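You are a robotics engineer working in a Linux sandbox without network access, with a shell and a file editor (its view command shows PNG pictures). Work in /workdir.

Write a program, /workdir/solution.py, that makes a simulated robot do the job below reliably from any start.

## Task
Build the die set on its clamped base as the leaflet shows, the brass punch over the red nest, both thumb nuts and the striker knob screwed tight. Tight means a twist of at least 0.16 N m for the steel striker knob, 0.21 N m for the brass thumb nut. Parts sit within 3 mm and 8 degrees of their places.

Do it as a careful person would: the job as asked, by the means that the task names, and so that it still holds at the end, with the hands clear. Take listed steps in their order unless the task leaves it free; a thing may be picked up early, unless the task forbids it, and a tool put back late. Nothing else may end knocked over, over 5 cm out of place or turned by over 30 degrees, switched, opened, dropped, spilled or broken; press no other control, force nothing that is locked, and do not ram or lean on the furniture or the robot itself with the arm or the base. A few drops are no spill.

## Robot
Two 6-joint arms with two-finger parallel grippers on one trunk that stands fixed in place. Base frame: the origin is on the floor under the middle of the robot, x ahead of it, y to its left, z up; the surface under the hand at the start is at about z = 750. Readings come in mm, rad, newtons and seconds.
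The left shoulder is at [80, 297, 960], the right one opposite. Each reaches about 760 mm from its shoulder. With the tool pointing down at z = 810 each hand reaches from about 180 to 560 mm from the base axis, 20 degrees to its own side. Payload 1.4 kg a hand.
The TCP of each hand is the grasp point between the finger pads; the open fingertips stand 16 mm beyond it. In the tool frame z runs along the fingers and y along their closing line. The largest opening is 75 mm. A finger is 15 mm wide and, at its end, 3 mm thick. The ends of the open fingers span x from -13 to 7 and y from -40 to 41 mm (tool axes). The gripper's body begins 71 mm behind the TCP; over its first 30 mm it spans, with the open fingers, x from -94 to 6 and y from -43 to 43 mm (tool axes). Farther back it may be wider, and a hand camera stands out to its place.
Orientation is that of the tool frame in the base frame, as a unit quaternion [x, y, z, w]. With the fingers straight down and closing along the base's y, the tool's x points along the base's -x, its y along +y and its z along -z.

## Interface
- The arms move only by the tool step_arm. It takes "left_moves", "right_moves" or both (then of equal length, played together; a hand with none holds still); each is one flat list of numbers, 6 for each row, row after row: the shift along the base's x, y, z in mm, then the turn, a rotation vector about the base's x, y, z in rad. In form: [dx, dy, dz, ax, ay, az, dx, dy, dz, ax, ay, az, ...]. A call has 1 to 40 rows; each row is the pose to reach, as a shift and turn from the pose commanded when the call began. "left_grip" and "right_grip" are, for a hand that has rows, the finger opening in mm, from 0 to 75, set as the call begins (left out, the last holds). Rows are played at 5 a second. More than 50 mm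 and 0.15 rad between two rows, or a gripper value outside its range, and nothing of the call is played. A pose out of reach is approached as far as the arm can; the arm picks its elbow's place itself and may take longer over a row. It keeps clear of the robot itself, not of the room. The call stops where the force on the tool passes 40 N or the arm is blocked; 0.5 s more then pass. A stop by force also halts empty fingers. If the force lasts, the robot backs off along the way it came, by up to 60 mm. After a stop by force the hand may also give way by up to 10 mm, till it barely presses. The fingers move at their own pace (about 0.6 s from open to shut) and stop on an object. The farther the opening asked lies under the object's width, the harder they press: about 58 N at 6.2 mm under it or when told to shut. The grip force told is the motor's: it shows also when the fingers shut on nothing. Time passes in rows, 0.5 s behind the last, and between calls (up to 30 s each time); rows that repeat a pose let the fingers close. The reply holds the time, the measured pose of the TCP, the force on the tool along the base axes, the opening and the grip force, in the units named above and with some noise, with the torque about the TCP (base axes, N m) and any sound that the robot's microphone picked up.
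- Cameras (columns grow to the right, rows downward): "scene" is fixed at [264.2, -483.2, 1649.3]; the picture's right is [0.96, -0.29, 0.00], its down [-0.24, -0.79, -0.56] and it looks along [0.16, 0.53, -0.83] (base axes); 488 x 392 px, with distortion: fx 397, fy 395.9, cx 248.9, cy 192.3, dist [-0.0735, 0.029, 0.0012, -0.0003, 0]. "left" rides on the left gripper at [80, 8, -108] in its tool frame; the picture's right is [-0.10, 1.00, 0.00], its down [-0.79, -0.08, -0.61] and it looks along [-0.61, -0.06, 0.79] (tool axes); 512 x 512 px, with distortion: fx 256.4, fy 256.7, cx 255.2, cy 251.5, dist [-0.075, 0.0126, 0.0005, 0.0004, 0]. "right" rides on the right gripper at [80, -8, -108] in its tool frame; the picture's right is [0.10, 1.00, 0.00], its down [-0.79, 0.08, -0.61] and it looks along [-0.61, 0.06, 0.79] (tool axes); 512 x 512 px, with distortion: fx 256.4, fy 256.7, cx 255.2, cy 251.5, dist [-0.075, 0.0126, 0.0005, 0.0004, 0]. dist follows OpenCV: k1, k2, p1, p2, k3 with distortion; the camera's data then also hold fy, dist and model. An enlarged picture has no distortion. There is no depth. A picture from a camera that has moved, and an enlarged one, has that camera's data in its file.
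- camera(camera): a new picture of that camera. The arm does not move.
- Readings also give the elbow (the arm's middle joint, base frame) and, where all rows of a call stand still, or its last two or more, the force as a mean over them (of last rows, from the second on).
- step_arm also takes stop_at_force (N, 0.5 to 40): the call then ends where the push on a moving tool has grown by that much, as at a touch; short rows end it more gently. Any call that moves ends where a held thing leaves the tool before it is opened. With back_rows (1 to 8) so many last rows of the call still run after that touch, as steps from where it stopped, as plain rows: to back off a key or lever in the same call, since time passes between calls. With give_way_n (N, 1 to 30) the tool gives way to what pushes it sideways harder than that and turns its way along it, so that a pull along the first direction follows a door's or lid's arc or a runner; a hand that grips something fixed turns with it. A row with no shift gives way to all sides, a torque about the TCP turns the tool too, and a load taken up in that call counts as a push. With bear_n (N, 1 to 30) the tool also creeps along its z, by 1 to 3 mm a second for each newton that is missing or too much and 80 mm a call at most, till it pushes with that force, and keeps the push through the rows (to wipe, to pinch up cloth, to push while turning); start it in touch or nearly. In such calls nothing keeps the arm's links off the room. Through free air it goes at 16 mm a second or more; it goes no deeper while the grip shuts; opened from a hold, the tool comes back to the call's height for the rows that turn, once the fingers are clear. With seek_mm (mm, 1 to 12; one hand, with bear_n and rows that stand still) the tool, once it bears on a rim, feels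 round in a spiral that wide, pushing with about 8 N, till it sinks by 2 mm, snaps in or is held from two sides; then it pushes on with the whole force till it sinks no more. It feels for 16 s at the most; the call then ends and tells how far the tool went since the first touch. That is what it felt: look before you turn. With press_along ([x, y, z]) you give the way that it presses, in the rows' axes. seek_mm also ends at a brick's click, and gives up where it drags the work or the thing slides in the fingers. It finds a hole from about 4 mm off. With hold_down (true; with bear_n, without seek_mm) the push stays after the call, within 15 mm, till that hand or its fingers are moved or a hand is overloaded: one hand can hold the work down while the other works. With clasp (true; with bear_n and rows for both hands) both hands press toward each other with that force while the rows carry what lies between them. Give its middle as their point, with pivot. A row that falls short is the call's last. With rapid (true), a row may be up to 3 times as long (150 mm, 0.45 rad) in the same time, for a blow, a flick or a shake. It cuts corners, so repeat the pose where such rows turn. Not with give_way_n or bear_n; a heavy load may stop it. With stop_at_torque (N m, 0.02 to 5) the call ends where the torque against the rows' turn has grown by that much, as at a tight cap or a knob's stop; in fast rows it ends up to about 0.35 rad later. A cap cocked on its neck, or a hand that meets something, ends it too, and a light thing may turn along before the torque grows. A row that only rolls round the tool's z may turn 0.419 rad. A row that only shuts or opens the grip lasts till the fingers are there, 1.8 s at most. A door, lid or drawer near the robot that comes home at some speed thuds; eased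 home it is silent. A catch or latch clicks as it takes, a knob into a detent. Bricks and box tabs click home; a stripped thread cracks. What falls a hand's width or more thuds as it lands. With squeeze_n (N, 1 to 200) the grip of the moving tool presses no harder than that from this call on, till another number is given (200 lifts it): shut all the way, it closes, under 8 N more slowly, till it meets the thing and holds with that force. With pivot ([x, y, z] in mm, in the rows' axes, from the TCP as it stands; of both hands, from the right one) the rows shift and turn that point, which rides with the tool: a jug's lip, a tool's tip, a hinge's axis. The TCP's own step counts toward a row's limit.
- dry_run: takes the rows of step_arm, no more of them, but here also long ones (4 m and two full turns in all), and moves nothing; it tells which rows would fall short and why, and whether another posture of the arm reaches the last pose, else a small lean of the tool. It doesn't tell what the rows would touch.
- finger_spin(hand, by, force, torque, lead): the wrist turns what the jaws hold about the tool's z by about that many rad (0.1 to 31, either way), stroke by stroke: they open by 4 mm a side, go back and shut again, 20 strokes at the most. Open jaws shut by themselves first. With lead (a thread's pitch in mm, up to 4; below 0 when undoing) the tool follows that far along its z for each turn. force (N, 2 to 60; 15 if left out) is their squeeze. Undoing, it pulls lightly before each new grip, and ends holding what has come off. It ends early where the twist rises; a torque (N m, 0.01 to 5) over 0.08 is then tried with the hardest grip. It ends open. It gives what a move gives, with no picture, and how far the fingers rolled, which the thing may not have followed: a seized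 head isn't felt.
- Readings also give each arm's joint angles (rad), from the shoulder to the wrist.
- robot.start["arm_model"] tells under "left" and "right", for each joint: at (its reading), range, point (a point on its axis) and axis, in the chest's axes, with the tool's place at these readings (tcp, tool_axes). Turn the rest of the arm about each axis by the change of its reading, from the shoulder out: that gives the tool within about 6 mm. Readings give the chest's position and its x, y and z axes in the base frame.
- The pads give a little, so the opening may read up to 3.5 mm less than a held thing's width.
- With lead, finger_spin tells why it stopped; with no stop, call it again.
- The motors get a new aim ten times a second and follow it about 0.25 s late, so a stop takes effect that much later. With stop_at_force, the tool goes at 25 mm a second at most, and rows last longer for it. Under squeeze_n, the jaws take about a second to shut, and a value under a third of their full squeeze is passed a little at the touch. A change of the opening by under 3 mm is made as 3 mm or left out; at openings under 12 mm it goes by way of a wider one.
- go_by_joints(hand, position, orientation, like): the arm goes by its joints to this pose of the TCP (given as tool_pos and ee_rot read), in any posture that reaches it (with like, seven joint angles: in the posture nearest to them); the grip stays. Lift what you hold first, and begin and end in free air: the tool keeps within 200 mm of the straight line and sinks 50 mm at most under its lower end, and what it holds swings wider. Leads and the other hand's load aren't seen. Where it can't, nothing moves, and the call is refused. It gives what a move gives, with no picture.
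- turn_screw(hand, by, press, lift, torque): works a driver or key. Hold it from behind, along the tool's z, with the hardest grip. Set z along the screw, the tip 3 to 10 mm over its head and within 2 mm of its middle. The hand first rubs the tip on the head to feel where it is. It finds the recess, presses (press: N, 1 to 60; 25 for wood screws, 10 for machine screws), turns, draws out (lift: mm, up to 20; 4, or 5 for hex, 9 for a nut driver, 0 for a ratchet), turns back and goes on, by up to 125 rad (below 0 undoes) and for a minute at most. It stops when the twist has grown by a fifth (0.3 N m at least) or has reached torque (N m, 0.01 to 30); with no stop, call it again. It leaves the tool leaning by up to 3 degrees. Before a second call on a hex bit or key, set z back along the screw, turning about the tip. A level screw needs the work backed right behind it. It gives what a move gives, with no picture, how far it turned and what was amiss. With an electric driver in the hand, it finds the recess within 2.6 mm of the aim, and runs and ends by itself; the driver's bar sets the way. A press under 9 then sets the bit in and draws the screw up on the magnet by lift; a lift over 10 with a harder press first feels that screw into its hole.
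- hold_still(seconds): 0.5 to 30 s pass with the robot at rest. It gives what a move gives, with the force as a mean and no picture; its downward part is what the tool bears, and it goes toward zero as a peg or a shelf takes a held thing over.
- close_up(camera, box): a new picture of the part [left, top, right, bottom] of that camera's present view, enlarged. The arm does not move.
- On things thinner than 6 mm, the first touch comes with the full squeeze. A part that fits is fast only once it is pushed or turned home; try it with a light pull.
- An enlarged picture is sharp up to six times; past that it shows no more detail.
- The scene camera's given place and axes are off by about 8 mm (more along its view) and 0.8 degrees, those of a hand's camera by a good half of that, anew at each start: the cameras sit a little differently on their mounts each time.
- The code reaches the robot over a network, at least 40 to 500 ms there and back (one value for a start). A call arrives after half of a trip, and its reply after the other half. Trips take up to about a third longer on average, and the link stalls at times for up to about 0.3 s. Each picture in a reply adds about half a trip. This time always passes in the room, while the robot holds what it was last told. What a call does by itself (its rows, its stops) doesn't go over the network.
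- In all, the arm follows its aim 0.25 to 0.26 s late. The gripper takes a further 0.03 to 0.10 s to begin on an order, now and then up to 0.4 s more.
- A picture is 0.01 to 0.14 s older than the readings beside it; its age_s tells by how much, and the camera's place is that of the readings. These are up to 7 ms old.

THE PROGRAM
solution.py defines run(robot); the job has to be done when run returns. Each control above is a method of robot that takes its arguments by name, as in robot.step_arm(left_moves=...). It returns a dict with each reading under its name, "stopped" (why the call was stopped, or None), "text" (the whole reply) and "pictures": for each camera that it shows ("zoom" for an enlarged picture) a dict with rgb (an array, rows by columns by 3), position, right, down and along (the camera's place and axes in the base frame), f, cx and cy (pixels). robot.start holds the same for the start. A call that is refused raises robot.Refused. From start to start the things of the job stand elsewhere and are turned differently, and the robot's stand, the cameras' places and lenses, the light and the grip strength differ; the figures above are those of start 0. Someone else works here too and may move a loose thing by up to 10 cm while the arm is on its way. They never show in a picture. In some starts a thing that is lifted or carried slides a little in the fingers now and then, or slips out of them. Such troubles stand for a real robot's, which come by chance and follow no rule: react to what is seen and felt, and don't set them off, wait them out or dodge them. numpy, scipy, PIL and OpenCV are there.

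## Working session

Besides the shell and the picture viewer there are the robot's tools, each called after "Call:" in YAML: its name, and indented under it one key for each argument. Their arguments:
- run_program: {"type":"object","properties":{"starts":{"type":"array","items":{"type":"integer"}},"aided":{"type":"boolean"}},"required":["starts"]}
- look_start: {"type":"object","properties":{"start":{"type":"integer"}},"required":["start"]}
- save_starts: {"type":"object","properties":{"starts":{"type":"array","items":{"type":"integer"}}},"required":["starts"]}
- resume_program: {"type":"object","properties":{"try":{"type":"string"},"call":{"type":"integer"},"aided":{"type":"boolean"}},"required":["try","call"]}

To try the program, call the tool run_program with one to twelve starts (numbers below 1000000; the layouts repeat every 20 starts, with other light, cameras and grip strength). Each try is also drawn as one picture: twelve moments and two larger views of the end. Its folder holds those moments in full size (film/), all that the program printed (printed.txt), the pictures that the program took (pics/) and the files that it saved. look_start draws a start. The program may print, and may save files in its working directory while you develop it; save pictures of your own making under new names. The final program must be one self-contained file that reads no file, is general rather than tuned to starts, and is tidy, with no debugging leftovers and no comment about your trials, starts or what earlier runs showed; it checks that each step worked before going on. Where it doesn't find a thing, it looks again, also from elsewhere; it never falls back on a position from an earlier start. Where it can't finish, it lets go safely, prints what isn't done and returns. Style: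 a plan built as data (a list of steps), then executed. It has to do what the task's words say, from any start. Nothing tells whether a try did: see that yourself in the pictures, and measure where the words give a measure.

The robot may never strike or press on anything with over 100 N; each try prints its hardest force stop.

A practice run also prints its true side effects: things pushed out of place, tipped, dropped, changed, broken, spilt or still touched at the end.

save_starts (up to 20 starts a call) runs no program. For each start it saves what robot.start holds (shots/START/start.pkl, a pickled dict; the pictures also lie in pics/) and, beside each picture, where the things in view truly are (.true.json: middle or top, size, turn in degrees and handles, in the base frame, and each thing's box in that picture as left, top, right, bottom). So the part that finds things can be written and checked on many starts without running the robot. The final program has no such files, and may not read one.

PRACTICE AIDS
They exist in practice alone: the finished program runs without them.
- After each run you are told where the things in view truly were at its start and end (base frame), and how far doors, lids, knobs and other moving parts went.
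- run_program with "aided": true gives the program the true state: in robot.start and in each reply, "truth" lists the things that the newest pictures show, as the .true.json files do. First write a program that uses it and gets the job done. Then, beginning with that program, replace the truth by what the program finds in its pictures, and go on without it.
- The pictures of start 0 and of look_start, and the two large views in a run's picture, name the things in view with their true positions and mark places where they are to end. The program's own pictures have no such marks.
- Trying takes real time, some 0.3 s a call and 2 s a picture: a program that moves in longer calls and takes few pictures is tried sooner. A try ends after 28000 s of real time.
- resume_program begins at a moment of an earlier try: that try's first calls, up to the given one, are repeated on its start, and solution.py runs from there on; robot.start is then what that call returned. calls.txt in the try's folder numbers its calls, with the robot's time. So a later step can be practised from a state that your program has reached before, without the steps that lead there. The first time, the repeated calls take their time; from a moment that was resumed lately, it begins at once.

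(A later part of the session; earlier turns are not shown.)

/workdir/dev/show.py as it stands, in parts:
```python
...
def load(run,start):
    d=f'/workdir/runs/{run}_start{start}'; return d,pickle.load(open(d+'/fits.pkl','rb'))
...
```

```bash
cd /workdir/dev; python3 - <<'E'
import pickle,numpy as np,glob,collections,re
C=collections.Counter(); K=collections.Counter()
for f in sorted(glob.glob('/workdir/runs/0[12]*/rep.pkl')):
    if f[14:17]<'017': continue
    R=pickle.load(open(f,'rb')); last={}; out=[]; short=[]
    for i,(n,k,r) in enumerate(R):
        for key in r:
            K[re.sub('left|right','X',key)]+=1
            if 'out of reach' in key: short.append((i+1,str(r[key])[:110]))
        for h in ('left','right'):
            if n=='step_arm' and h+'_moves' in k and h in last and not r['stopped']:
                d=np.array(r[h+'_tool_pos'])-last[h]-k[h+'_moves'][-6:-3]
                if np.linalg.norm(d)>16: out.append((i+1,int(np.linalg.norm(d))))
            if h+'_tool_pos' in r: last[h]=np.array(r[h+'_tool_pos'])
    if short or out: print(f[14:25],len(out),sorted(out,key=lambda x:-x[1])[:3],len(short),short[:2])
print({k:v for k,v in K.items() if v<9000})
E
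```

```text
021_start55 23 [(178, 68), (20, 32), (153, 32)] 0 []
022_start64 3 [(149, 33), (148, 30), (169, 16)] 0 []
022_start65 2 [(380, 20), (379, 16)] 0 []
022_start68 10 [(81, 34), (82, 32), (30, 31)] 0 []
022_start73 3 [(111, 28), (110, 27), (758, 22)] 0 []
024_start0/ 1 [(121, 126)] 1 [(121, 'row 3 (row 3: the arm would meet the other arm; short by 17.0 mm and 0.0 rad)')]
{'1.39 times; it has an f, cx and cy of its own': 70, '0.89 times; it has an f, cx and cy of its own': 242, '2.59 times; it has an f, cx and cy of its own': 2, '1.80 times; it has an f, cx and cy of its own': 10, '3.77 times; it has an f, cx and cy of its own': 2, '3.17 times; it has an f, cx and cy of its own': 1, '2.84 times; it has an f, cx and cy of its own': 1, '1.89 times; it has an f, cx and cy of its own': 18, '1.64 times; it has an f, cx and cy of its own': 26, '1.65 times; it has an f, cx and cy of its own': 40, '1.90 times; it has an f, cx and cy of its own': 13, '1.93 times; it has an f, cx and cy of its own': 19, '1.32 times; it has an f, cx and cy of its own': 41, '5.77 times; it has an f, cx and cy of its own': 32, '6.02 times; it has an f, cx and cy of its own': 62, 'X_mean force': 4382, '6.06 times; it has an f, cx and cy of its own': 348, '1.13 times; it has an f, cx and cy of its own': 3, '5.06 times; it has an f, cx and cy of its own': 16, '1.12 times; it has an f, cx and cy of its own': 7, '6.05 times; it has an f, cx and cy of its own': 139, '5.97 times; it has an f, cx and cy of its own': 9, '1.27 times; it has an f, cx and cy of its own': 12, '5.82 times; it has an f, cx and cy of its own': 10, '5.43 times; it has an f, cx and cy of its own': 1, '5.98 times; it has an f, cx and cy of its own': 27, '5.80 times; it has an f, cx and cy of its own': 4, '5.17 times; it has an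 f, cx and cy of its own': 9, '0.93 times; it has an f, cx and cy of its own': 2, '1.78 times; it has an f, cx and cy of its own': 17, '4.62 times; it has an f, cx and cy of its own': 1, '4.48 times; it has an f, cx and cy of its own': 3, '4.21 times; it has an f, cx and cy of its own': 7, '1.88 times; it has an f, cx and cy of its own': 14, '3.81 times; it has an f, cx and cy of its own': 5, '1.86 times; it has an f, cx and cy of its own': 10, '4.14 times; it has an f, cx and cy of its own': 4, '1.81 times; it has an f, cx and cy of its own': 15, '4.07 times; it has an f, cx and cy of its own': 4, '1.60 times; it has an f, cx and cy of its own': 20, '4.64 times; it has an f, cx and cy of its own': 2, '1.43 times; it has an f, cx and cy of its own': 27, '4.36 times; it has an f, cx and cy of its own': 3, '4.31 times; it has an f, cx and cy of its own': 5, '1.42 times; it has an f, cx and cy of its own': 45, '3.64 times; it has an f, cx and cy of its own': 3, '4.06 times; it has an f, cx and cy of its own': 10, '4.00 times; it has an f, cx and cy of its own': 6, '1.18 times; it has an f, cx and cy of its own': 4, '1.29 times; it has an f, cx and cy of its own': 24, '4.38 times; it has an f, cx and cy of its own': 4, '1.14 times; it has an f, cx and cy of its own': 4, '5.92 times; it has an f, cx and cy of its own': 6, '6.04 times; it has an f, cx and cy of its own': 79, '5.18 times; it has an f, cx and cy of its own': 5, '5.91 times; it has an f, cx and cy of its own': 33, '1.73 times; it has an f, cx and cy of its own': 17, '5.78 times; it has an f, cx and cy of its own': 6, '1.71 times; it has an f, cx and cy of its own': 18, '5.89 times; it has an f, cx and cy of its own': 10, '5.07 times; it has an f, cx and cy of its own': 9, '1.67 times; it has an f, cx and cy of its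 own': 32, '5.64 times; it has an f, cx and cy of its own': 26, '1.51 times; it has an f, cx and cy of its own': 29, '5.52 times; it has an f, cx and cy of its own': 16, '1.31 times; it has an f, cx and cy of its own': 12, '5.99 times; it has an f, cx and cy of its own': 20, '1.85 times; it has an f, cx and cy of its own': 12, '1.75 times; it has an f, cx and cy of its own': 13, '1.40 times; it has an f, cx and cy of its own': 52, '1.25 times; it has an f, cx and cy of its own': 14, '1.41 times; it has an f, cx and cy of its own': 72, '1.72 times; it has an f, cx and cy of its own': 25, '2.30 times; it has an f, cx and cy of its own': 1, '5.27 times; it has an f, cx and cy of its own': 10, '5.24 times; it has an f, cx and cy of its own': 1, '5.16 times; it has an f, cx and cy of its own': 6, '1.52 times; it has an f, cx and cy of its own': 24, '3.79 times; it has an f, cx and cy of its own': 1, '1.48 times; it has an f, cx and cy of its own': 30, '4.34 times; it has an f, cx and cy of its own': 4, '1.47 times; it has an f, cx and cy of its own': 24, '4.19 times; it has an f, cx and cy of its own': 5, '1.46 times; it has an f, cx and cy of its own': 29, '4.11 times; it has an f, cx and cy of its own': 5, '4.94 times; it has an f, cx and cy of its own': 2, '2.78 times; it has an f, cx and cy of its own': 2, '5.90 times; it has an f, cx and cy of its own': 27, '4.59 times; it has an f, cx and cy of its own': 2, '1.82 times; it has an f, cx and cy of its own': 18, '1.77 times; it has an f, cx and cy of its own': 21, '5.95 times; it has an f, cx and cy of its own': 15, '1.35 times; it has an f, cx and cy of its own': 40, '1.37 times; it has an f, cx and cy of its own': 18, '1.56 times; it has an f, cx and cy of its own': 14, '1.34 times; it has an f, cx and cy of its own': 50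, '1.76 times; it has an f, cx and cy of its own': 20, '6.03 times; it has an f, cx and cy of its own': 15, '1.38 times; it has an f, cx and cy of its own': 41, 'stopped in row 24 (X hand)': 6, 'stopped in row 3 (X hand)': 99, '6.07 times; it has an f, cx and cy of its own': 4, 'stopped in row 4 (X hand)': 36, 'stopped in row 9 (X hand)': 8, '1.57 times; it has an f, cx and cy of its own': 13, '5.86 times; it has an f, cx and cy of its own': 15, '1.28 times; it has an f, cx and cy of its own': 5, '1.24 times; it has an f, cx and cy of its own': 4, '1.15 times; it has an f, cx and cy of its own': 5, '1.10 times; it has an f, cx and cy of its own': 8, '1.05 times; it has an f, cx and cy of its own': 4, '1.04 times; it has an f, cx and cy of its own': 4, '1.02 times; it has an f, cx and cy of its own': 8, '1.00 times; it has an f, cx and cy of its own': 7, '0.99 times; it has an f, cx and cy of its own': 7, '1.01 times; it has an f, cx and cy of its own': 13, '0.98 times; it has an f, cx and cy of its own': 10, '1.08 times; it has an f, cx and cy of its own': 2, '1.20 times; it has an f, cx and cy of its own': 3, '6.00 times; it has an f, cx and cy of its own': 37, '1.68 times; it has an f, cx and cy of its own': 16, '1.62 times; it has an f, cx and cy of its own': 11, '1.63 times; it has an f, cx and cy of its own': 13, '1.61 times; it has an f, cx and cy of its own': 20, 'stopped in row 20 (X hand)': 4, 'stopped in row 6 (X hand)': 16, '1.54 times; it has an f, cx and cy of its own': 10, '1.92 times; it has an f, cx and cy of its own': 18, '2.28 times; it has an f, cx and cy of its own': 1, '5.39 times; it has an f, cx and cy of its own': 19, '2.41 times; it has an f, cx and cy of its own': 4, '2.44 times; it has an f, cx and cy of its own': 2, '2.11 times; it has an f, cx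 and cy of its own': 5, '1.53 times; it has an f, cx and cy of its own': 15, '1.50 times; it has an f, cx and cy of its own': 26, 'stopped in row 11 (X hand)': 7, '1.49 times; it has an f, cx and cy of its own': 26, 'stopped in row 10 (X hand)': 7, '2.80 times; it has an f, cx and cy of its own': 2, '1.83 times; it has an f, cx and cy of its own': 13, '4.09 times; it has an f, cx and cy of its own': 3, '4.15 times; it has an f, cx and cy of its own': 1, '2.87 times; it has an f, cx and cy of its own': 2, '1.87 times; it has an f, cx and cy of its own': 22, '1.91 times; it has an f, cx and cy of its own': 30, '1.94 times; it has an f, cx and cy of its own': 8, '5.46 times; it has an f, cx and cy of its own': 3, '6.01 times; it has an f, cx and cy of its own': 22, '1.11 times; it has an f, cx and cy of its own': 8, '5.79 times; it has an f, cx and cy of its own': 6, '0.91 times; it has an f, cx and cy of its own': 2, '4.53 times; it has an f, cx and cy of its own': 3, '4.20 times; it has an f, cx and cy of its own': 5, '3.75 times; it has an f, cx and cy of its own': 7, '1.58 times; it has an f, cx and cy of its own': 21, '4.47 times; it has an f, cx and cy of its own': 2, '3.58 times; it has an f, cx and cy of its own': 3, '3.87 times; it has an f, cx and cy of its own': 9, '4.37 times; it has an f, cx and cy of its own': 3, '1.44 times; it has an f, cx and cy of its own': 23, '1.45 times; it has an f, cx and cy of its own': 28, '5.53 times; it has an f, cx and cy of its own': 4, '5.45 times; it has an f, cx and cy of its own': 1, '5.26 times; it has an f, cx and cy of its own': 6, '4.03 times; it has an f, cx and cy of its own': 2, '4.66 times; it has an f, cx and cy of its own': 4, '4.49 times; it has an f, cx and cy of its own': 7, '5.25 times; it has an f, cx and cy of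 its own': 6, '5.13 times; it has an f, cx and cy of its own': 2, '2.94 times; it has an f, cx and cy of its own': 2, '5.85 times; it has an f, cx and cy of its own': 15, '5.72 times; it has an f, cx and cy of its own': 2, '5.76 times; it has an f, cx and cy of its own': 11, '2.05 times; it has an f, cx and cy of its own': 6, '4.18 times; it has an f, cx and cy of its own': 2, '1.95 times; it has an f, cx and cy of its own': 14, '4.76 times; it has an f, cx and cy of its own': 13, '2.00 times; it has an f, cx and cy of its own': 7, '1.96 times; it has an f, cx and cy of its own': 4, '4.58 times; it has an f, cx and cy of its own': 9, '1.79 times; it has an f, cx and cy of its own': 16, '5.62 times; it has an f, cx and cy of its own': 8, '1.33 times; it has an f, cx and cy of its own': 28, '1.36 times; it has an f, cx and cy of its own': 40, 'stopped in row 25 (X hand)': 2, '1.59 times; it has an f, cx and cy of its own': 14, '1.66 times; it has an f, cx and cy of its own': 35, '5.63 times; it has an f, cx and cy of its own': 25, '1.55 times; it has an f, cx and cy of its own': 14, 'stopped in row 16 (X hand)': 1, 'stopped in row 14 (X hand)': 8, '2.37 times; it has an f, cx and cy of its own': 1, '3.65 times; it has an f, cx and cy of its own': 2, '3.39 times; it has an f, cx and cy of its own': 1, '2.70 times; it has an f, cx and cy of its own': 2, '3.34 times; it has an f, cx and cy of its own': 1, '3.42 times; it has an f, cx and cy of its own': 6, '1.97 times; it has an f, cx and cy of its own': 9, '1.84 times; it has an f, cx and cy of its own': 13, '5.04 times; it has an f, cx and cy of its own': 1, '1.06 times; it has an f, cx and cy of its own': 4, '5.36 times; it has an f, cx and cy of its own': 3, '4.35 times; it has an f, cx and cy of its own': 2, '4.16 times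; it has an f, cx and cy of its own': 2, '3.93 times; it has an f, cx and cy of its own': 11, '3.57 times; it has an f, cx and cy of its own': 4, '3.80 times; it has an f, cx and cy of its own': 13, '4.29 times; it has an f, cx and cy of its own': 3, '1.17 times; it has an f, cx and cy of its own': 2, '4.12 times; it has an f, cx and cy of its own': 2, '4.01 times; it has an f, cx and cy of its own': 3, '1.30 times; it has an f, cx and cy of its own': 11, '3.74 times; it has an f, cx and cy of its own': 6, '1.16 times; it has an f, cx and cy of its own': 1, '4.69 times; it has an f, cx and cy of its own': 2, '5.40 times; it has an f, cx and cy of its own': 16, '4.78 times; it has an f, cx and cy of its own': 3, '5.28 times; it has an f, cx and cy of its own': 16, '1.99 times; it has an f, cx and cy of its own': 5, '2.16 times; it has an f, cx and cy of its own': 2, '2.36 times; it has an f, cx and cy of its own': 4, '2.08 times; it has an f, cx and cy of its own': 2, '2.29 times; it has an f, cx and cy of its own': 2, '5.88 times; it has an f, cx and cy of its own': 15, '4.50 times; it has an f, cx and cy of its own': 4, '4.86 times; it has an f, cx and cy of its own': 15, '2.51 times; it has an f, cx and cy of its own': 2, '5.73 times; it has an f, cx and cy of its own': 2, '5.50 times; it has an f, cx and cy of its own': 6, '4.26 times; it has an f, cx and cy of its own': 2, '4.85 times; it has an f, cx and cy of its own': 4, '2.09 times; it has an f, cx and cy of its own': 2, '2.24 times; it has an f, cx and cy of its own': 1, '5.87 times; it has an f, cx and cy of its own': 9, 'stopped in row 26 (X hand)': 1, 'stopped in row 8 (X hand)': 7, 'stopped in row 5 (X hand)': 14, '1.70 times; it has an f, cx and cy of its own': 22, '1.69 times; it has an f, cx and cy of its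 own': 15, 'stopped in row 22 (X hand)': 4, 'stopped in row 7 (X hand)': 7, '2.02 times; it has an f, cx and cy of its own': 10, '4.77 times; it has an f, cx and cy of its own': 6, '2.10 times; it has an f, cx and cy of its own': 3, '2.04 times; it has an f, cx and cy of its own': 6, '5.51 times; it has an f, cx and cy of its own': 24, '2.13 times; it has an f, cx and cy of its own': 3, '5.96 times; it has an f, cx and cy of its own': 16, 'stopped in row 13 (X hand)': 4, '2.33 times; it has an f, cx and cy of its own': 1, '2.18 times; it has an f, cx and cy of its own': 4, '2.60 times; it has an f, cx and cy of its own': 1, '2.03 times; it has an f, cx and cy of its own': 3, '2.66 times; it has an f, cx and cy of its own': 2, '3.90 times; it has an f, cx and cy of its own': 1, '2.27 times; it has an f, cx and cy of its own': 3, '0.96 times; it has an f, cx and cy of its own': 2, '5.56 times; it has an f, cx and cy of its own': 1, '4.22 times; it has an f, cx and cy of its own': 5, '3.86 times; it has an f, cx and cy of its own': 6, '3.38 times; it has an f, cx and cy of its own': 1, '3.43 times; it has an f, cx and cy of its own': 1, '3.51 times; it has an f, cx and cy of its own': 2, '2.98 times; it has an f, cx and cy of its own': 1, '3.22 times; it has an f, cx and cy of its own': 1, '3.27 times; it has an f, cx and cy of its own': 1, '1.21 times; it has an f, cx and cy of its own': 3, '1.07 times; it has an f, cx and cy of its own': 3, '5.83 times; it has an f, cx and cy of its own': 10, '5.54 times; it has an f, cx and cy of its own': 1, '4.33 times; it has an f, cx and cy of its own': 8, '4.95 times; it has an f, cx and cy of its own': 10, '4.25 times; it has an f, cx and cy of its own': 2, '2.75 times; it has an f, cx and cy of its own': 3, '3.08 times; it has an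 f, cx and cy of its own': 1, '2.73 times; it has an f, cx and cy of its own': 1, '5.58 times; it has an f, cx and cy of its own': 1, '5.49 times; it has an f, cx and cy of its own': 2, '3.97 times; it has an f, cx and cy of its own': 1, '4.57 times; it has an f, cx and cy of its own': 1, '5.38 times; it has an f, cx and cy of its own': 13, 'stopped in row 19 (X hand)': 2, '5.81 times; it has an f, cx and cy of its own': 2, '5.93 times; it has an f, cx and cy of its own': 7, '2.23 times; it has an f, cx and cy of its own': 1, '5.69 times; it has an f, cx and cy of its own': 2, '5.57 times; it has an f, cx and cy of its own': 1, 'the X tool went since the first touch': 15, '5.15 times; it has an f, cx and cy of its own': 2, 'stopped in row 2 (X hand)': 5, '1.22 times; it has an f, cx and cy of its own': 3, '1.23 times; it has an f, cx and cy of its own': 2, '3.98 times; it has an f, cx and cy of its own': 2, '4.67 times; it has an f, cx and cy of its own': 7, '1.26 times; it has an f, cx and cy of its own': 3, '4.60 times; it has an f, cx and cy of its own': 2, '4.44 times; it has an f, cx and cy of its own': 3, '5.65 times; it has an f, cx and cy of its own': 3, '5.41 times; it has an f, cx and cy of its own': 3, '3.95 times; it has an f, cx and cy of its own': 2, '5.66 times; it has an f, cx and cy of its own': 5, '3.59 times; it has an f, cx and cy of its own': 1, '2.50 times; it has an f, cx and cy of its own': 1, '2.38 times; it has an f, cx and cy of its own': 2, '3.49 times; it has an f, cx and cy of its own': 2, '3.62 times; it has an f, cx and cy of its own': 2, '3.44 times; it has an f, cx and cy of its own': 1, '2.20 times; it has an f, cx and cy of its own': 3, '2.40 times; it has an f, cx and cy of its own': 3, '0.97 times; it has an f, cx and cy of its own':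 6, '5.22 times; it has an f, cx and cy of its own': 1, '5.71 times; it has an f, cx and cy of its own': 2, '4.27 times; it has an f, cx and cy of its own': 3, '4.28 times; it has an f, cx and cy of its own': 5, '3.63 times; it has an f, cx and cy of its own': 4, '3.69 times; it has an f, cx and cy of its own': 9, '4.13 times; it has an f, cx and cy of its own': 6, '2.46 times; it has an f, cx and cy of its own': 1, '5.60 times; it has an f, cx and cy of its own': 2, '5.05 times; it has an f, cx and cy of its own': 3, '1.09 times; it has an f, cx and cy of its own': 3, '1.74 times; it has an f, cx and cy of its own': 16, 'stopped in row 21 (X hand)': 3, '2.01 times; it has an f, cx and cy of its own': 6, '2.62 times; it has an f, cx and cy of its own': 2, '3.94 times; it has an f, cx and cy of its own': 2, '3.76 times; it has an f, cx and cy of its own': 2, '3.18 times; it has an f, cx and cy of its own': 1, '2.74 times; it has an f, cx and cy of its own': 1, '5.29 times; it has an f, cx and cy of its own': 6, '5.94 times; it has an f, cx and cy of its own': 9, '0.92 times; it has an f, cx and cy of its own': 5, '4.46 times; it has an f, cx and cy of its own': 1, '3.99 times; it has an f, cx and cy of its own': 7, '4.52 times; it has an f, cx and cy of its own': 1, '4.05 times; it has an f, cx and cy of its own': 5, '2.22 times; it has an f, cx and cy of its own': 5, '5.84 times; it has an f, cx and cy of its own': 3, '2.64 times; it has an f, cx and cy of its own': 1, '2.07 times; it has an f, cx and cy of its own': 8, 'stopped in row 15 (X hand)': 4, '1.98 times; it has an f, cx and cy of its own': 11, '2.72 times; it has an f, cx and cy of its own': 3, '2.61 times; it has an f, cx and cy of its own': 2, '3.55 times; it has an f, cx and cy of its own': 1, '3.71 times;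 it has an f, cx and cy of its own': 1, '2.15 times; it has an f, cx and cy of its own': 2, '2.55 times; it has an f, cx and cy of its own': 2, '5.20 times; it has an f, cx and cy of its own': 2, '4.68 times; it has an f, cx and cy of its own': 4, '4.24 times; it has an f, cx and cy of its own': 3, '3.52 times; it has an f, cx and cy of its own': 3, '4.08 times; it has an f, cx and cy of its own': 2, '3.47 times; it has an f, cx and cy of its own': 2, 'stops so far': 1250, 'stopped in row 1 (X hand)': 3, '2.52 times; it has an f, cx and cy of its own': 1, '2.06 times; it has an f, cx and cy of its own': 2, '3.72 times; it has an f, cx and cy of its own': 1, '3.84 times; it has an f, cx and cy of its own': 3, '3.13 times; it has an f, cx and cy of its own': 1, '0.95 times; it has an f, cx and cy of its own': 1, '4.39 times; it has an f, cx and cy of its own': 2, '3.68 times; it has an f, cx and cy of its own': 4, '3.92 times; it has an f, cx and cy of its own': 1, '5.59 times; it has an f, cx and cy of its own': 2, '5.75 times; it has an f, cx and cy of its own': 3, '2.57 times; it has an f, cx and cy of its own': 2, '3.50 times; it has an f, cx and cy of its own': 1, '3.04 times; it has an f, cx and cy of its own': 1, '3.61 times; it has an f, cx and cy of its own': 3, '5.31 times; it has an f, cx and cy of its own': 1, '4.96 times; it has an f, cx and cy of its own': 5, '4.45 times; it has an f, cx and cy of its own': 3, '4.23 times; it has an f, cx and cy of its own': 2, '3.33 times; it has an f, cx and cy of its own': 1, '4.87 times; it has an f, cx and cy of its own': 2, '5.70 times; it has an f, cx and cy of its own': 1, '4.42 times; it has an f, cx and cy of its own': 3, '2.47 times; it has an f, cx and cy of its own': 2, '2.71 times; it has an f, cx and cy of its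 own': 1, '5.21 times; it has an f, cx and cy of its own': 2, '1.03 times; it has an f, cx and cy of its own': 5, '4.32 times; it has an f, cx and cy of its own': 1, '4.51 times; it has an f, cx and cy of its own': 2, '2.26 times; it has an f, cx and cy of its own': 1, '2.54 times; it has an f, cx and cy of its own': 1, '2.21 times; it has an f, cx and cy of its own': 1, '3.37 times; it has an f, cx and cy of its own': 2, '2.95 times; it has an f, cx and cy of its own': 2, '3.96 times; it has an f, cx and cy of its own': 1, '3.05 times; it has an f, cx and cy of its own': 1, '4.30 times; it has an f, cx and cy of its own': 1, '3.48 times; it has an f, cx and cy of its own': 3, '3.53 times; it has an f, cx and cy of its own': 3, '4.10 times; it has an f, cx and cy of its own': 3, '4.97 times; it has an f, cx and cy of its own': 3, '5.37 times; it has an f, cx and cy of its own': 1, '5.33 times; it has an f, cx and cy of its own': 4, '5.34 times; it has an f, cx and cy of its own': 1, '5.35 times; it has an f, cx and cy of its own': 2, '3.85 times; it has an f, cx and cy of its own': 1, 'stopped in row 12 (X hand)': 2, '2.19 times; it has an f, cx and cy of its own': 1, '3.60 times; it has an f, cx and cy of its own': 1, '2.12 times; it has an f, cx and cy of its own': 1, '2.67 times; it has an f, cx and cy of its own': 1, '3.82 times; it has an f, cx and cy of its own': 1, '2.56 times; it has an f, cx and cy of its own': 2, '5.67 times; it has an f, cx and cy of its own': 1, '0.90 times; it has an f, cx and cy of its own': 1, '4.54 times; it has an f, cx and cy of its own': 1, '2.89 times; it has an f, cx and cy of its own': 1, 'heard': 2, '5.55 times; it has an f, cx and cy of its own': 1, '3.88 times; it has an f, cx and cy of its own': 1, '2.25 times; it has an f, cx and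 cy of its own': 2, '4.75 times; it has an f, cx and cy of its own': 2, '5.03 times; it has an f, cx and cy of its own': 1, '3.73 times; it has an f, cx and cy of its own': 1, '2.14 times; it has an f, cx and cy of its own': 1, '2.42 times; it has an f, cx and cy of its own': 1, '2.81 times; it has an f, cx and cy of its own': 1, '3.67 times; it has an f, cx and cy of its own': 1, '3.29 times; it has an f, cx and cy of its own': 1, '2.76 times; it has an f, cx and cy of its own': 1, '0.94 times; it has an f, cx and cy of its own': 1, '5.68 times; it has an f, cx and cy of its own': 2, '5.48 times; it has an f, cx and cy of its own': 1, '3.91 times; it has an f, cx and cy of its own': 1, '3.54 times; it has an f, cx and cy of its own': 1, '2.69 times; it has an f, cx and cy of its own': 1, '4.17 times; it has an f, cx and cy of its own': 1, '5.10 times; it has an f, cx and cy of its own': 2, '2.49 times; it has an f, cx and cy of its own': 1, '4.41 times; it has an f, cx and cy of its own': 1, 'stopped in row 17 (X hand)': 1, '2.53 times; it has an f, cx and cy of its own': 1, '3.16 times; it has an f, cx and cy of its own': 1, '5.74 times; it has an f, cx and cy of its own': 1, '4.84 times; it has an f, cx and cy of its own': 1, '5.32 times; it has an f, cx and cy of its own': 1, 'X hand out of reach, approached as far as the arm can': 1, 'stopped in row 33 (X hand)': 1}
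```

```bash
cd /workdir && ls && wc -l src/*.py && cat src/d_arm.py
```

```text
dev
pics
runs
shots
solution.py
src
start0
tmp
  300 src/a_geometry.py
  214 src/b_vision.py
  188 src/c_things.py
  192 src/d_arm.py
  180 src/e_scene.py
  113 src/g_skills.py
  502 src/h_job.py
   64 src/i_plan.py
 1753 total
# ---------------------------------------------------------------- the arms

JOINTS = [0, 1, 3, 4, 5, 6]
BAND = np.array([0.9, 4.6, 2.2, 10.0, 9.5, 8.3]) * 1e-3  # how far friction keeps a joint off its aim, rad
GIVE = np.array([0.0, 1.8, 2.5, 22.0, 35.0, 0.0]) * 1e-6  # how far a load turns a joint, rad for each N mm
STRAIGHTEST_ELBOW = 0.5  # rad; stretched farther, the arm swings
SHUT = 4.0  # mm; fingers this close hold nothing
READING_NOISE, JOINT_NOISE = np.array([0.1, 0.1, 0.1, 6e-4, 6e-4, 6e-4]), 1e-3


class Chain:
    """An arm's kinematics, for many postures at once."""

    def __init__(self, model, chest):
        self.at, self.limits, points, axes = (np.array(model[k], float)[JOINTS] for k in ("at", "range", "point", "axis"))
        self.points, self.axes = apply(chest, points), axes @ chest[:3, :3].T / norm(axes, axis=1)[:, None]
        self.tool = chest @ frame(model["tcp"], turn(turn_of(np.array(model["tool_axes"]).T)))
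        self.limits[2, 0] = STRAIGHTEST_ELBOW

    def forward(self, q):
        """Tool poses, and their Jacobians about the tool point."""
        q = np.atleast_2d(q)
        T, places, axes = np.tile(np.eye(4), (len(q), 1, 1)), [], []
        for point, axis, angle in zip(self.points, self.axes, (q - self.at).T):
            places.append(T[:, :3, :3] @ point + T[:, :3, 3])
            axes.append(T[:, :3, :3] @ axis)
            step = np.tile(np.eye(4), (len(q), 1, 1))
            step[:, :3, :3] = turn(np.outer(angle, axis))
            step[:, :3, 3] = point - step[:, :3, :3] @ point
            T = T @ step
        T = T @ self.tool
        places, axes = np.array(places), np.array(axes)
        return T, np.concatenate([np.cross(axes, T[:, :3, 3] - places), axes], axis=2).transpose(1, 2, 0)

    def pose(self, q):
        return self.forward(q)[0][0]

    def inverse(self, goals):
        """Elbow-up postures for tool poses; NaN where a pose is out of reach."""
        goals = np.reshape(goals, (-1, 4, 4))
        out = goals[:, :2, 3] - 170 * goals[:, :2, 2] - 44 * goals[:, :2, 0] - self.points[0, :2]
        now = self.points[3, :2] - self.points[0, :2]
        q = np.tile([0.0, 0.6, 1.4, 0.8, np.pi / 2, 0.0], (len(goals), 1))
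        q[:, 0] = self.at[0] + self.axes[0, 2] * (np.arctan2(out[:, 1], out[:, 0]) - np.arctan2(now[1], now[0]))
        weights, busy = np.array([1, 1, 1, 200, 200, 200.0]), np.arange(len(goals))
        for _ in range(30):
            T, J = self.forward(q[busy])
            G, J = goals[busy], J * weights[:, None]
            miss = np.c_[G[:, :3, 3] - T[:, :3, 3], turn_of(G[:, :3, :3] @ T[:, :3, :3].transpose(0, 2, 1))] * weights
            Jt = J.transpose(0, 2, 1)
            step = np.linalg.solve(Jt @ J + 20 * np.eye(6), Jt @ miss[:, :, None])[:, :, 0]
            q[busy] += step / np.maximum(1, np.abs(step).max(1, keepdims=True) / 0.4)
            q[:, 2] = np.maximum(q[:, 2], 0.2)
            busy = busy[norm(miss, axis=1) > 0.02]
            if len(busy) == 0:
                break
        q[busy] = np.nan
        return q

    def room(self, q):
        """How far each posture is from the nearest joint limit."""
        return np.nan_to_num(np.minimum(q - self.limits[:, 0], self.limits[:, 1] - q).min(-1), nan=-1.0)


class Trouble(Exception):
    """A step didn't go as it should."""


def eased(n):
    return (1 - np.cos(np.linspace(0, np.pi, n + 1)[1:])) / 2


class Arm:
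    """One arm. `q` is what the motors read; the joints truly stand at `q + offsets`."""

    def __init__(self, robot, side):
        self.robot, self.side = robot, side
        self.outward = np.array([0, 1.0 if side == "left" else -1.0, 0])
        chest = frame(robot.start["chest position"], turn(turn_of(np.array(robot.start["chest axes"]).T)))
        self.chain = Chain(robot.start["arm_model"][side], chest)
        self.mount, self.white, self.knows_mount = nominal_mount(side), 1.0, False
        self.offsets, self.band, self.way = np.zeros(6), BAND, np.zeros(6)
        self.read(robot.start)
        self.command, self.unsure = self.chain.pose(self.q), 0.3  # the pose that the robot was last told
        self.held = self.grip = None  # the part in the hand, and its pose in the tool frame
        self.opening = self.width  # as last ordered

    def read(self, reply):
        self.stopped = reply.get("stopped")
        self.width = reply[self.side + "_width"]
        self.force, self.moment = np.array(reply[self.side + "_ft_force"]), np.array(reply[self.side + "_moment"])
        q = np.array(reply[self.side + "_joint angles"], float)[JOINTS]
        R = Rotation.from_quat(reply[self.side + "_ee_rot"]).as_matrix()
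        (T,), (J,) = self.chain.forward(q)
        miss = np.r_[reply[self.side + "_tool_pos"] - T[:3, 3], turn_of(R @ T[:3, :3].T)] / READING_NOISE
        J = J / READING_NOISE[:, None]
        self.q = q + np.linalg.solve(J.T @ J + np.eye(6) / JOINT_NOISE ** 2, J.T @ miss)

    def tool(self):
        return self.chain.pose(self.q + self.offsets)

    def camera(self):
        return self.tool() @ self.mount

    def postures(self, poses):
        return self.chain.inverse(poses) - self.offsets

    def room(self, poses):
        return self.chain.room(self.postures(poses))

    def weight(self):
        return 0.0 if self.held is None else 9.81 * self.held.mass

    def play(self, poses, opening=None, **options):
        """Send commanded poses as rows; False if the robot stopped the call."""
        counts = [int(1 + max(d / 49, angle / 8.5)) for d, angle in map(gap, [self.command, *poses], poses)]
        poses = [between(A, B, (i + 1) / n) for A, B, n in zip([self.command, *poses], poses, counts) for i in range(n)]
        for first in range(0, len(poses), 40):
            part, start = np.array(poses[first:first + 40]), self.command
            rows = np.c_[part[:, :3, 3] - start[:3, 3], turn_of(part[:, :3, :3] @ start[:3, :3].T)]
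            call = {self.side + "_moves": rows.ravel().tolist(), **options}
            if opening is not None:
                call[self.side + "_grip"] = self.opening = float(np.clip(opening, 0, 75))
            self.read(self.robot.step_arm(**call))
            self.command = part[-1]
            if self.stopped:
                self.command, self.way, self.unsure = self.chain.pose(self.q), np.zeros(6), 0.8
                return False
        return True

    def follow(self, path, free=True, **options):
        """Run through postures, each aim led by the joints' friction and the load. `free` expects no touch."""
        if self.chain.room(path).min() < min(0, self.chain.room(self.q)) - 0.05:
            raise Trouble("a pose is out of reach")
        aims, mark = [], self.q
        for q, J in zip(path, self.chain.forward(path)[1]):
            moves = np.abs(q - mark) > 0.15 * BAND
            self.way, mark = np.where(moves, np.sign(q - mark), self.way), np.where(moves, q, mark)
            aims.append(q + self.way * self.band + self.weight() * GIVE * J[2])
        done = self.play(self.chain.forward(aims + aims[-1:])[0], **options)
        if self.held is not None and self.width < SHUT:
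            raise Trouble(f"the {self.held.name} slipped out of the fingers")
        if free and not done:
            raise Trouble(f"the {self.side} arm was stopped ({self.stopped})")
        if free and np.abs(path[-1] - path[max(0, len(path) - 3)]).max() < 0.06:
            self.learn(path[-1])
        return done

    def learn(self, wanted):
        """Put part of a miss in free air down to the wrist's friction, and part to the command."""
        self.band = self.band + 0.08 * np.clip((wanted - self.q) * self.way, -0.005, 0.005) * (BAND > 0.005)
        T, goal = self.chain.forward([self.q, wanted])[0]
        step = between(np.eye(4), inv(goal) @ T, self.unsure)
        self.command, self.unsure = self.command @ step, max(0.12, 0.6 * self.unsure)

    def calm_rows(self, q):
        """In how many rows the arm gets to a posture without being left swinging."""
        return 2 + int(18 * np.sqrt(np.nan_to_num(np.abs(q - self.q)[:3]).max()))

    def travel(self, q, pace=1.0, **options):
        """Go to a posture by the joints."""
        poses = self.chain.forward(np.linspace(self.q, q, 21))[0]
        longest = max(max(d / 42, angle / 7) for d, angle in map(gap, poses, poses[1:]))
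        rows = max(self.calm_rows(q), int(np.ceil(20 * longest * np.pi / 2 / pace)))
        return self.follow(self.q + np.outer(eased(rows), q - self.q), **options)

    def slide(self, goal, speed=60.0, **options):
        """Take the tool straight to a pose, at a mean speed in mm/s."""
        start = self.tool()
        distance, angle = gap(start, goal)
        rows = max(self.calm_rows(self.postures(goal)[0]), int(np.ceil(max(5 * distance / speed, angle / 4.5))))
        return self.follow(self.postures([between(start, goal, s) for s in eased(rows)]), **options)

    def set_fingers(self, opening, **options):
        return self.play([self.command], opening, **options)

    def picture(self, points, margin=12.0):
        """An enlarged picture that holds these points of the camera's frame."""
        points = points[points[:, 2] > 25]
        flat_on = points[:, :2] / points[:, 2:]
        uv = np.clip(256 + 256 * flat_on * (1 - 0.06 * np.minimum((flat_on ** 2).sum(1, keepdims=True), 2)), 0, 511)
        half = int(np.clip(np.ptp(uv, axis=0).max() / 2 + margin, 42, 255))
        u, v = np.clip((uv.min(0) + uv.max(0)) / 2, half, 511 - half).astype(int).tolist()
        reply = self.robot.close_up(camera=self.side, box=[u - half, v - half, u + half, v + half])
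        return Picture(reply["pictures"]["zoom"], self.white)

    def view(self):
        """All that the camera sees. The grey body of the gripper tells the colour of the light."""
        data = self.robot.close_up(camera=self.side, box=[0, 0, 512, 512])["pictures"]["zoom"]
        grey = data["rgb"][440:500, 220:292].mean((0, 1)) + 1
        self.white = grey / grey.mean()
        return Picture(data, self.white)
```

```bash
cd /workdir && cat src/e_scene.py
```

```text
# ---------------------------------------------------------------- what is where

OFFSET_DOUBT = np.radians([0.8, 1.0, 1.2, 2.5, 2.5, 2.5])
OFFSET_DRIFT, LOAD_DRIFT = 0.004, 0.008  # rad that an offset changes by over a long move, and for each kg
VIEW_SHIFT, VIEW_TURN = 0.4, 0.12  # mm and degrees that a single view is good for
GOOD_SHARE, GOOD_COUNT = 0.45, 14
WAYS_TO_LIE = [turn(UP * 2 * np.pi * i / count) @ turn((0, np.radians(lean), 0))
               for lean, count in ((0, 1), (37, 8), (90, 12), (140, 6), (180, 1)) for i in range(count)]


def in_sight(point, shift, angle):
    """Doubt about something at a point of the camera's frame: across the line of sight, and along it."""
    return modes(frame(point, turn(swing(UP, unit(point)))), shift, angle)


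def worth(found):
    """The edge points of a fit that were found, less those that were not."""
    return found.count * (2 - 1 / max(found.share, 0.01))


class Scene:
    """The things' poses and the arms' joint offsets, estimated together by a Kalman filter."""

    def __init__(self, arms, things):
        self.arms, self.things = arms, {thing.name: thing for thing in things}
        self.slots = {item: slice(6 * i, 6 * i + 6) for i, item in enumerate(arms + things)}
        self.spread = np.zeros((6 * len(self.slots),) * 2)
        self.last_view = {arm: (arm.q, 0.0) for arm in arms}
        for arm in arms:
            self.spread[self.slots[arm], self.slots[arm]] = np.diag(OFFSET_DOUBT ** 2)

    def __getitem__(self, name):
        return self.things[name]

    def standing(self, but=()):
        return [t for t in self.things.values() if t.pose is not None and t not in but]

    def riders(self, thing):
        """All that a thing carries."""
        return [each for t in self.standing() if t.on is thing for each in [t] + self.riders(t)]

    def laden(self, thing):
        """A thing's shapes together with those of its riders."""
        return thing.shapes + [Placed(inv(thing.pose) @ t.pose, t.shapes) for t in self.riders(thing)]

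    def put(self, thing, pose, shift, angle, on=None):
        """Believe a thing to be at a pose, within a doubt along its own axes; `on` is what carries it."""
        slot = self.slots[thing]
        self.spread[slot], self.spread[:, slot], thing.pose, thing.on = 0, 0, pose, on
        if on is not None:
            thing.seat = inv(on.pose) @ pose
            link = carry(inv(thing.seat))
            self.spread[slot] = link @ self.spread[self.slots[on]]
            self.spread[:, slot] = self.spread[:, self.slots[on]] @ link.T
        self.loosen(thing, shift, angle)

    def forget(self, thing):
        for each in [thing] + self.riders(thing):
            each.pose = None

    def loosen(self, thing, shift, angle):
        """Allow that a thing has moved a little, and its riders with it."""
        doubt = np.zeros((len(self.spread), 6))
        for t in [thing] + self.riders(thing):
            doubt[self.slots[t]] = modes(inv(t.pose) @ thing.pose, shift, angle)
        self.spread += doubt @ doubt.T

    def drift(self, arm):
        """The joint offsets change with posture and load."""
        (q, mass), now = self.last_view[arm], 0.0 if arm.held is None else arm.held.mass
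        change = np.hypot(OFFSET_DRIFT * min(norm(arm.q - q), 1.0) ** 0.75, LOAD_DRIFT * (now - mass))
        self.spread[self.slots[arm], self.slots[arm]] += change ** 2 * np.eye(6)
        self.last_view[arm] = arm.q, now

    def shake(self, arm):
        """Allow that an arm's joint offsets are not what they seemed."""
        self.spread[self.slots[arm], self.slots[arm]] += np.diag((0.3 * OFFSET_DOUBT) ** 2)

    def screens(self, arm, thing):
        """All that can hide a thing from an arm's camera."""
        view, tool = inv(arm.camera()), inv(arm.mount)
        screens = [(tool, hand_shapes(round(arm.width)), 0.6)]
        if arm.held is not None and arm.held is not thing:
            screens.append((tool @ arm.grip, arm.held.shapes, 0.6))
        screens += [(view @ thing.pose @ inv(other.grip), hand_shapes(round(other.width)), 0.6)
                    for other in self.arms if other is not arm and other.held is thing]
        return screens + [(view @ t.pose, t.shapes, -0.6) for t in self.standing(but=[thing] + self.riders(thing))]

    def sight(self, arm, thing, pictures, spotted=False):
        """Fit a thing to pictures and learn from it; False if they don't show it where it should be.
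        If it was just `spotted` by its colours, its place in the view is roughly known, but must fit better."""
        self.drift(arm)
        (T,), (J,) = arm.chain.forward(arm.q + arm.offsets)
        view = inv(T @ arm.mount)
        X = view @ thing.pose
        H = np.zeros((6, len(self.spread)))
        H[:, self.slots[thing]] = carry(X)
        H[:, self.slots[arm]] = -carry(view @ frame(T[:3, 3])) @ J
        loose = modes(inv(arm.mount), VIEW_SHIFT, VIEW_TURN)
        S = H @ self.spread @ H.T + loose @ loose.T
        hint = in_sight(apply(X, thing.middle), (6, 6, 40), 8)
        doubt = np.linalg.inv(np.linalg.inv(S) + spotted * np.linalg.inv(hint @ hint.T))
        found = fit(pictures, X, self.laden(thing), np.linalg.cholesky((doubt + doubt.T) / 2), self.screens(arm, thing))
        if found.share < GOOD_SHARE + 0.07 * spotted or found.count < GOOD_COUNT:
            return False
        gain = self.spread @ H.T @ np.linalg.inv(S)
        change = gain @ twist_of(found.pose @ inv(X))
        self.spread -= gain @ (S - found.doubt @ found.doubt.T) @ gain.T
        for each in self.arms:
            each.offsets = each.offsets + change[self.slots[each]]
        for each in self.standing():
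            each.pose = each.pose @ screws(change[self.slots[each]])[0]
        return True

    def look(self, arm, thing, spotted=False):
        return self.sight(arm, thing, [self.picture(arm, thing)], spotted)

    def spot(self, arm, thing, view, middle):
        """Pick a level thing out of a wide view by its colours, and make sure of it by its edges."""
        load = [t for t in self.things.values() if t.on is thing]
        others = [apply(t.pose, t.skin)[:, :2] for t in self.standing() if bool(t.width) == bool(thing.width)]
        height, lean = (10, 6) if thing.width else (0.7, 0.15)
        for score, pose in colour_matches(view, arm.camera(), patches_of(thing, load), middle, 220, TABLE):
            if score < 0.5 or any(norm(skin - pose[:2, 3], axis=1).min() < 6 for skin in others):
                continue
            self.put(thing, pose, (50, 50, height), (lean, lean, 12))
            for part in load:
                self.put(part, pose @ part.seat, (1, 1, 0.4), (0.3, 0.3, 0 if part.is_round else 1), thing)
            picture = self.picture(arm, thing, apply(pose, thing.halo()))
            if self.sight(arm, thing, [picture], spotted=True):
                return picture
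            self.forget(thing)
        return None

    def strays(self, arm, part, view):
        """Places where a wide view shows a patch like a part that no known thing accounts for."""
        camera, back = arm.camera(), inv(arm.camera())

        def on_table(uv):
            rays = np.c_[(uv - view.centre) / view.f, np.ones(len(uv))]
            return rays * ((camera[2, 3] - TABLE) / np.maximum(-rays @ camera[2, :3], 0.01))[:, None]

        alike = [(back @ t.pose, t.shapes, 3.0) for t in self.standing() if t.colour == part.colour]
        v, u = np.nonzero(view.colours[part.colour])
        P, mask = on_table(np.c_[u, v]), np.zeros(view.size[::-1], np.uint8)
        mask[v, u] = (norm(P, axis=1) < 520) & ~hidden(P, alike + [(inv(arm.mount), hand_shapes(round(arm.width)), 4.0)])
        for step, size in ((cv2.MORPH_OPEN, 3), (cv2.MORPH_CLOSE, 7)):
            mask = cv2.morphologyEx(mask, step, np.ones((size, size), np.uint8))
        _, _, stats, centres = cv2.connectedComponentsWithStats(mask)
        for area, P in zip(stats[1:, cv2.CC_STAT_AREA], on_table(centres[1:])):
            ray = np.outer(np.linspace(0.4, 1, 100), P)
            place = ray[np.argmax(np.r_[hidden(ray[:-1], self.screens(arm, part)), True])] - 14 * unit(P)
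            if 0.15 < area / (part.width * part.height * (view.f / place[2]) ** 2) < 3.5:
                yield apply(camera, place)

    def make_out(self, arm, part, place):
        """The pose of a round part near a place, whichever way up it lies, and the picture; None if it isn't there."""
        view, screens = inv(arm.camera()), self.screens(arm, part)
        picture = arm.picture(apply(view, place + part.radius * np.array(box_corners(*[(-1, 1)] * 3))), margin=4)

        def refit(X, angle):
            doubt = np.c_[in_sight(apply(X, part.middle), (4, 4, 10), 0), modes(X @ frame(part.middle), 0, (angle, angle, 0))]
            return fit([picture], X, part.shapes, doubt, screens)

        fits = [refit(view @ frame(place, R) @ frame(-part.middle), 12) for R in WAYS_TO_LIE]
        best = max((refit(found.pose, 6) for found in sorted(fits, key=worth)[-5:]), key=worth)
        pose = arm.camera() @ best.pose
        if part.two_ended and pose[:3, 2] @ (0.3, 0, 1) < 0:
            pose = pose @ about(part.middle, (np.pi, 0, 0))
        known = any(norm(apply(t.pose, t.middle) - apply(pose, part.middle)) < 12 for t in self.standing([part]) if t.is_round)
        return None if known or best.share < 0.55 or best.count < GOOD_COUNT else (pose, picture)

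    def picture(self, arm, thing, *points):
        """An enlarged picture of a thing with its riders, and of further points."""
        corners = [apply(arm.tool() @ arm.grip if t is arm.held else t.pose, t.corners) for t in [thing] + self.riders(thing)]
        return arm.picture(apply(inv(arm.camera()), np.vstack(corners + list(points))))

    def points(self, but=()):
        """Points all over what stands about."""
        return np.vstack([apply(t.pose, t.skin) for t in self.standing(but)])
```

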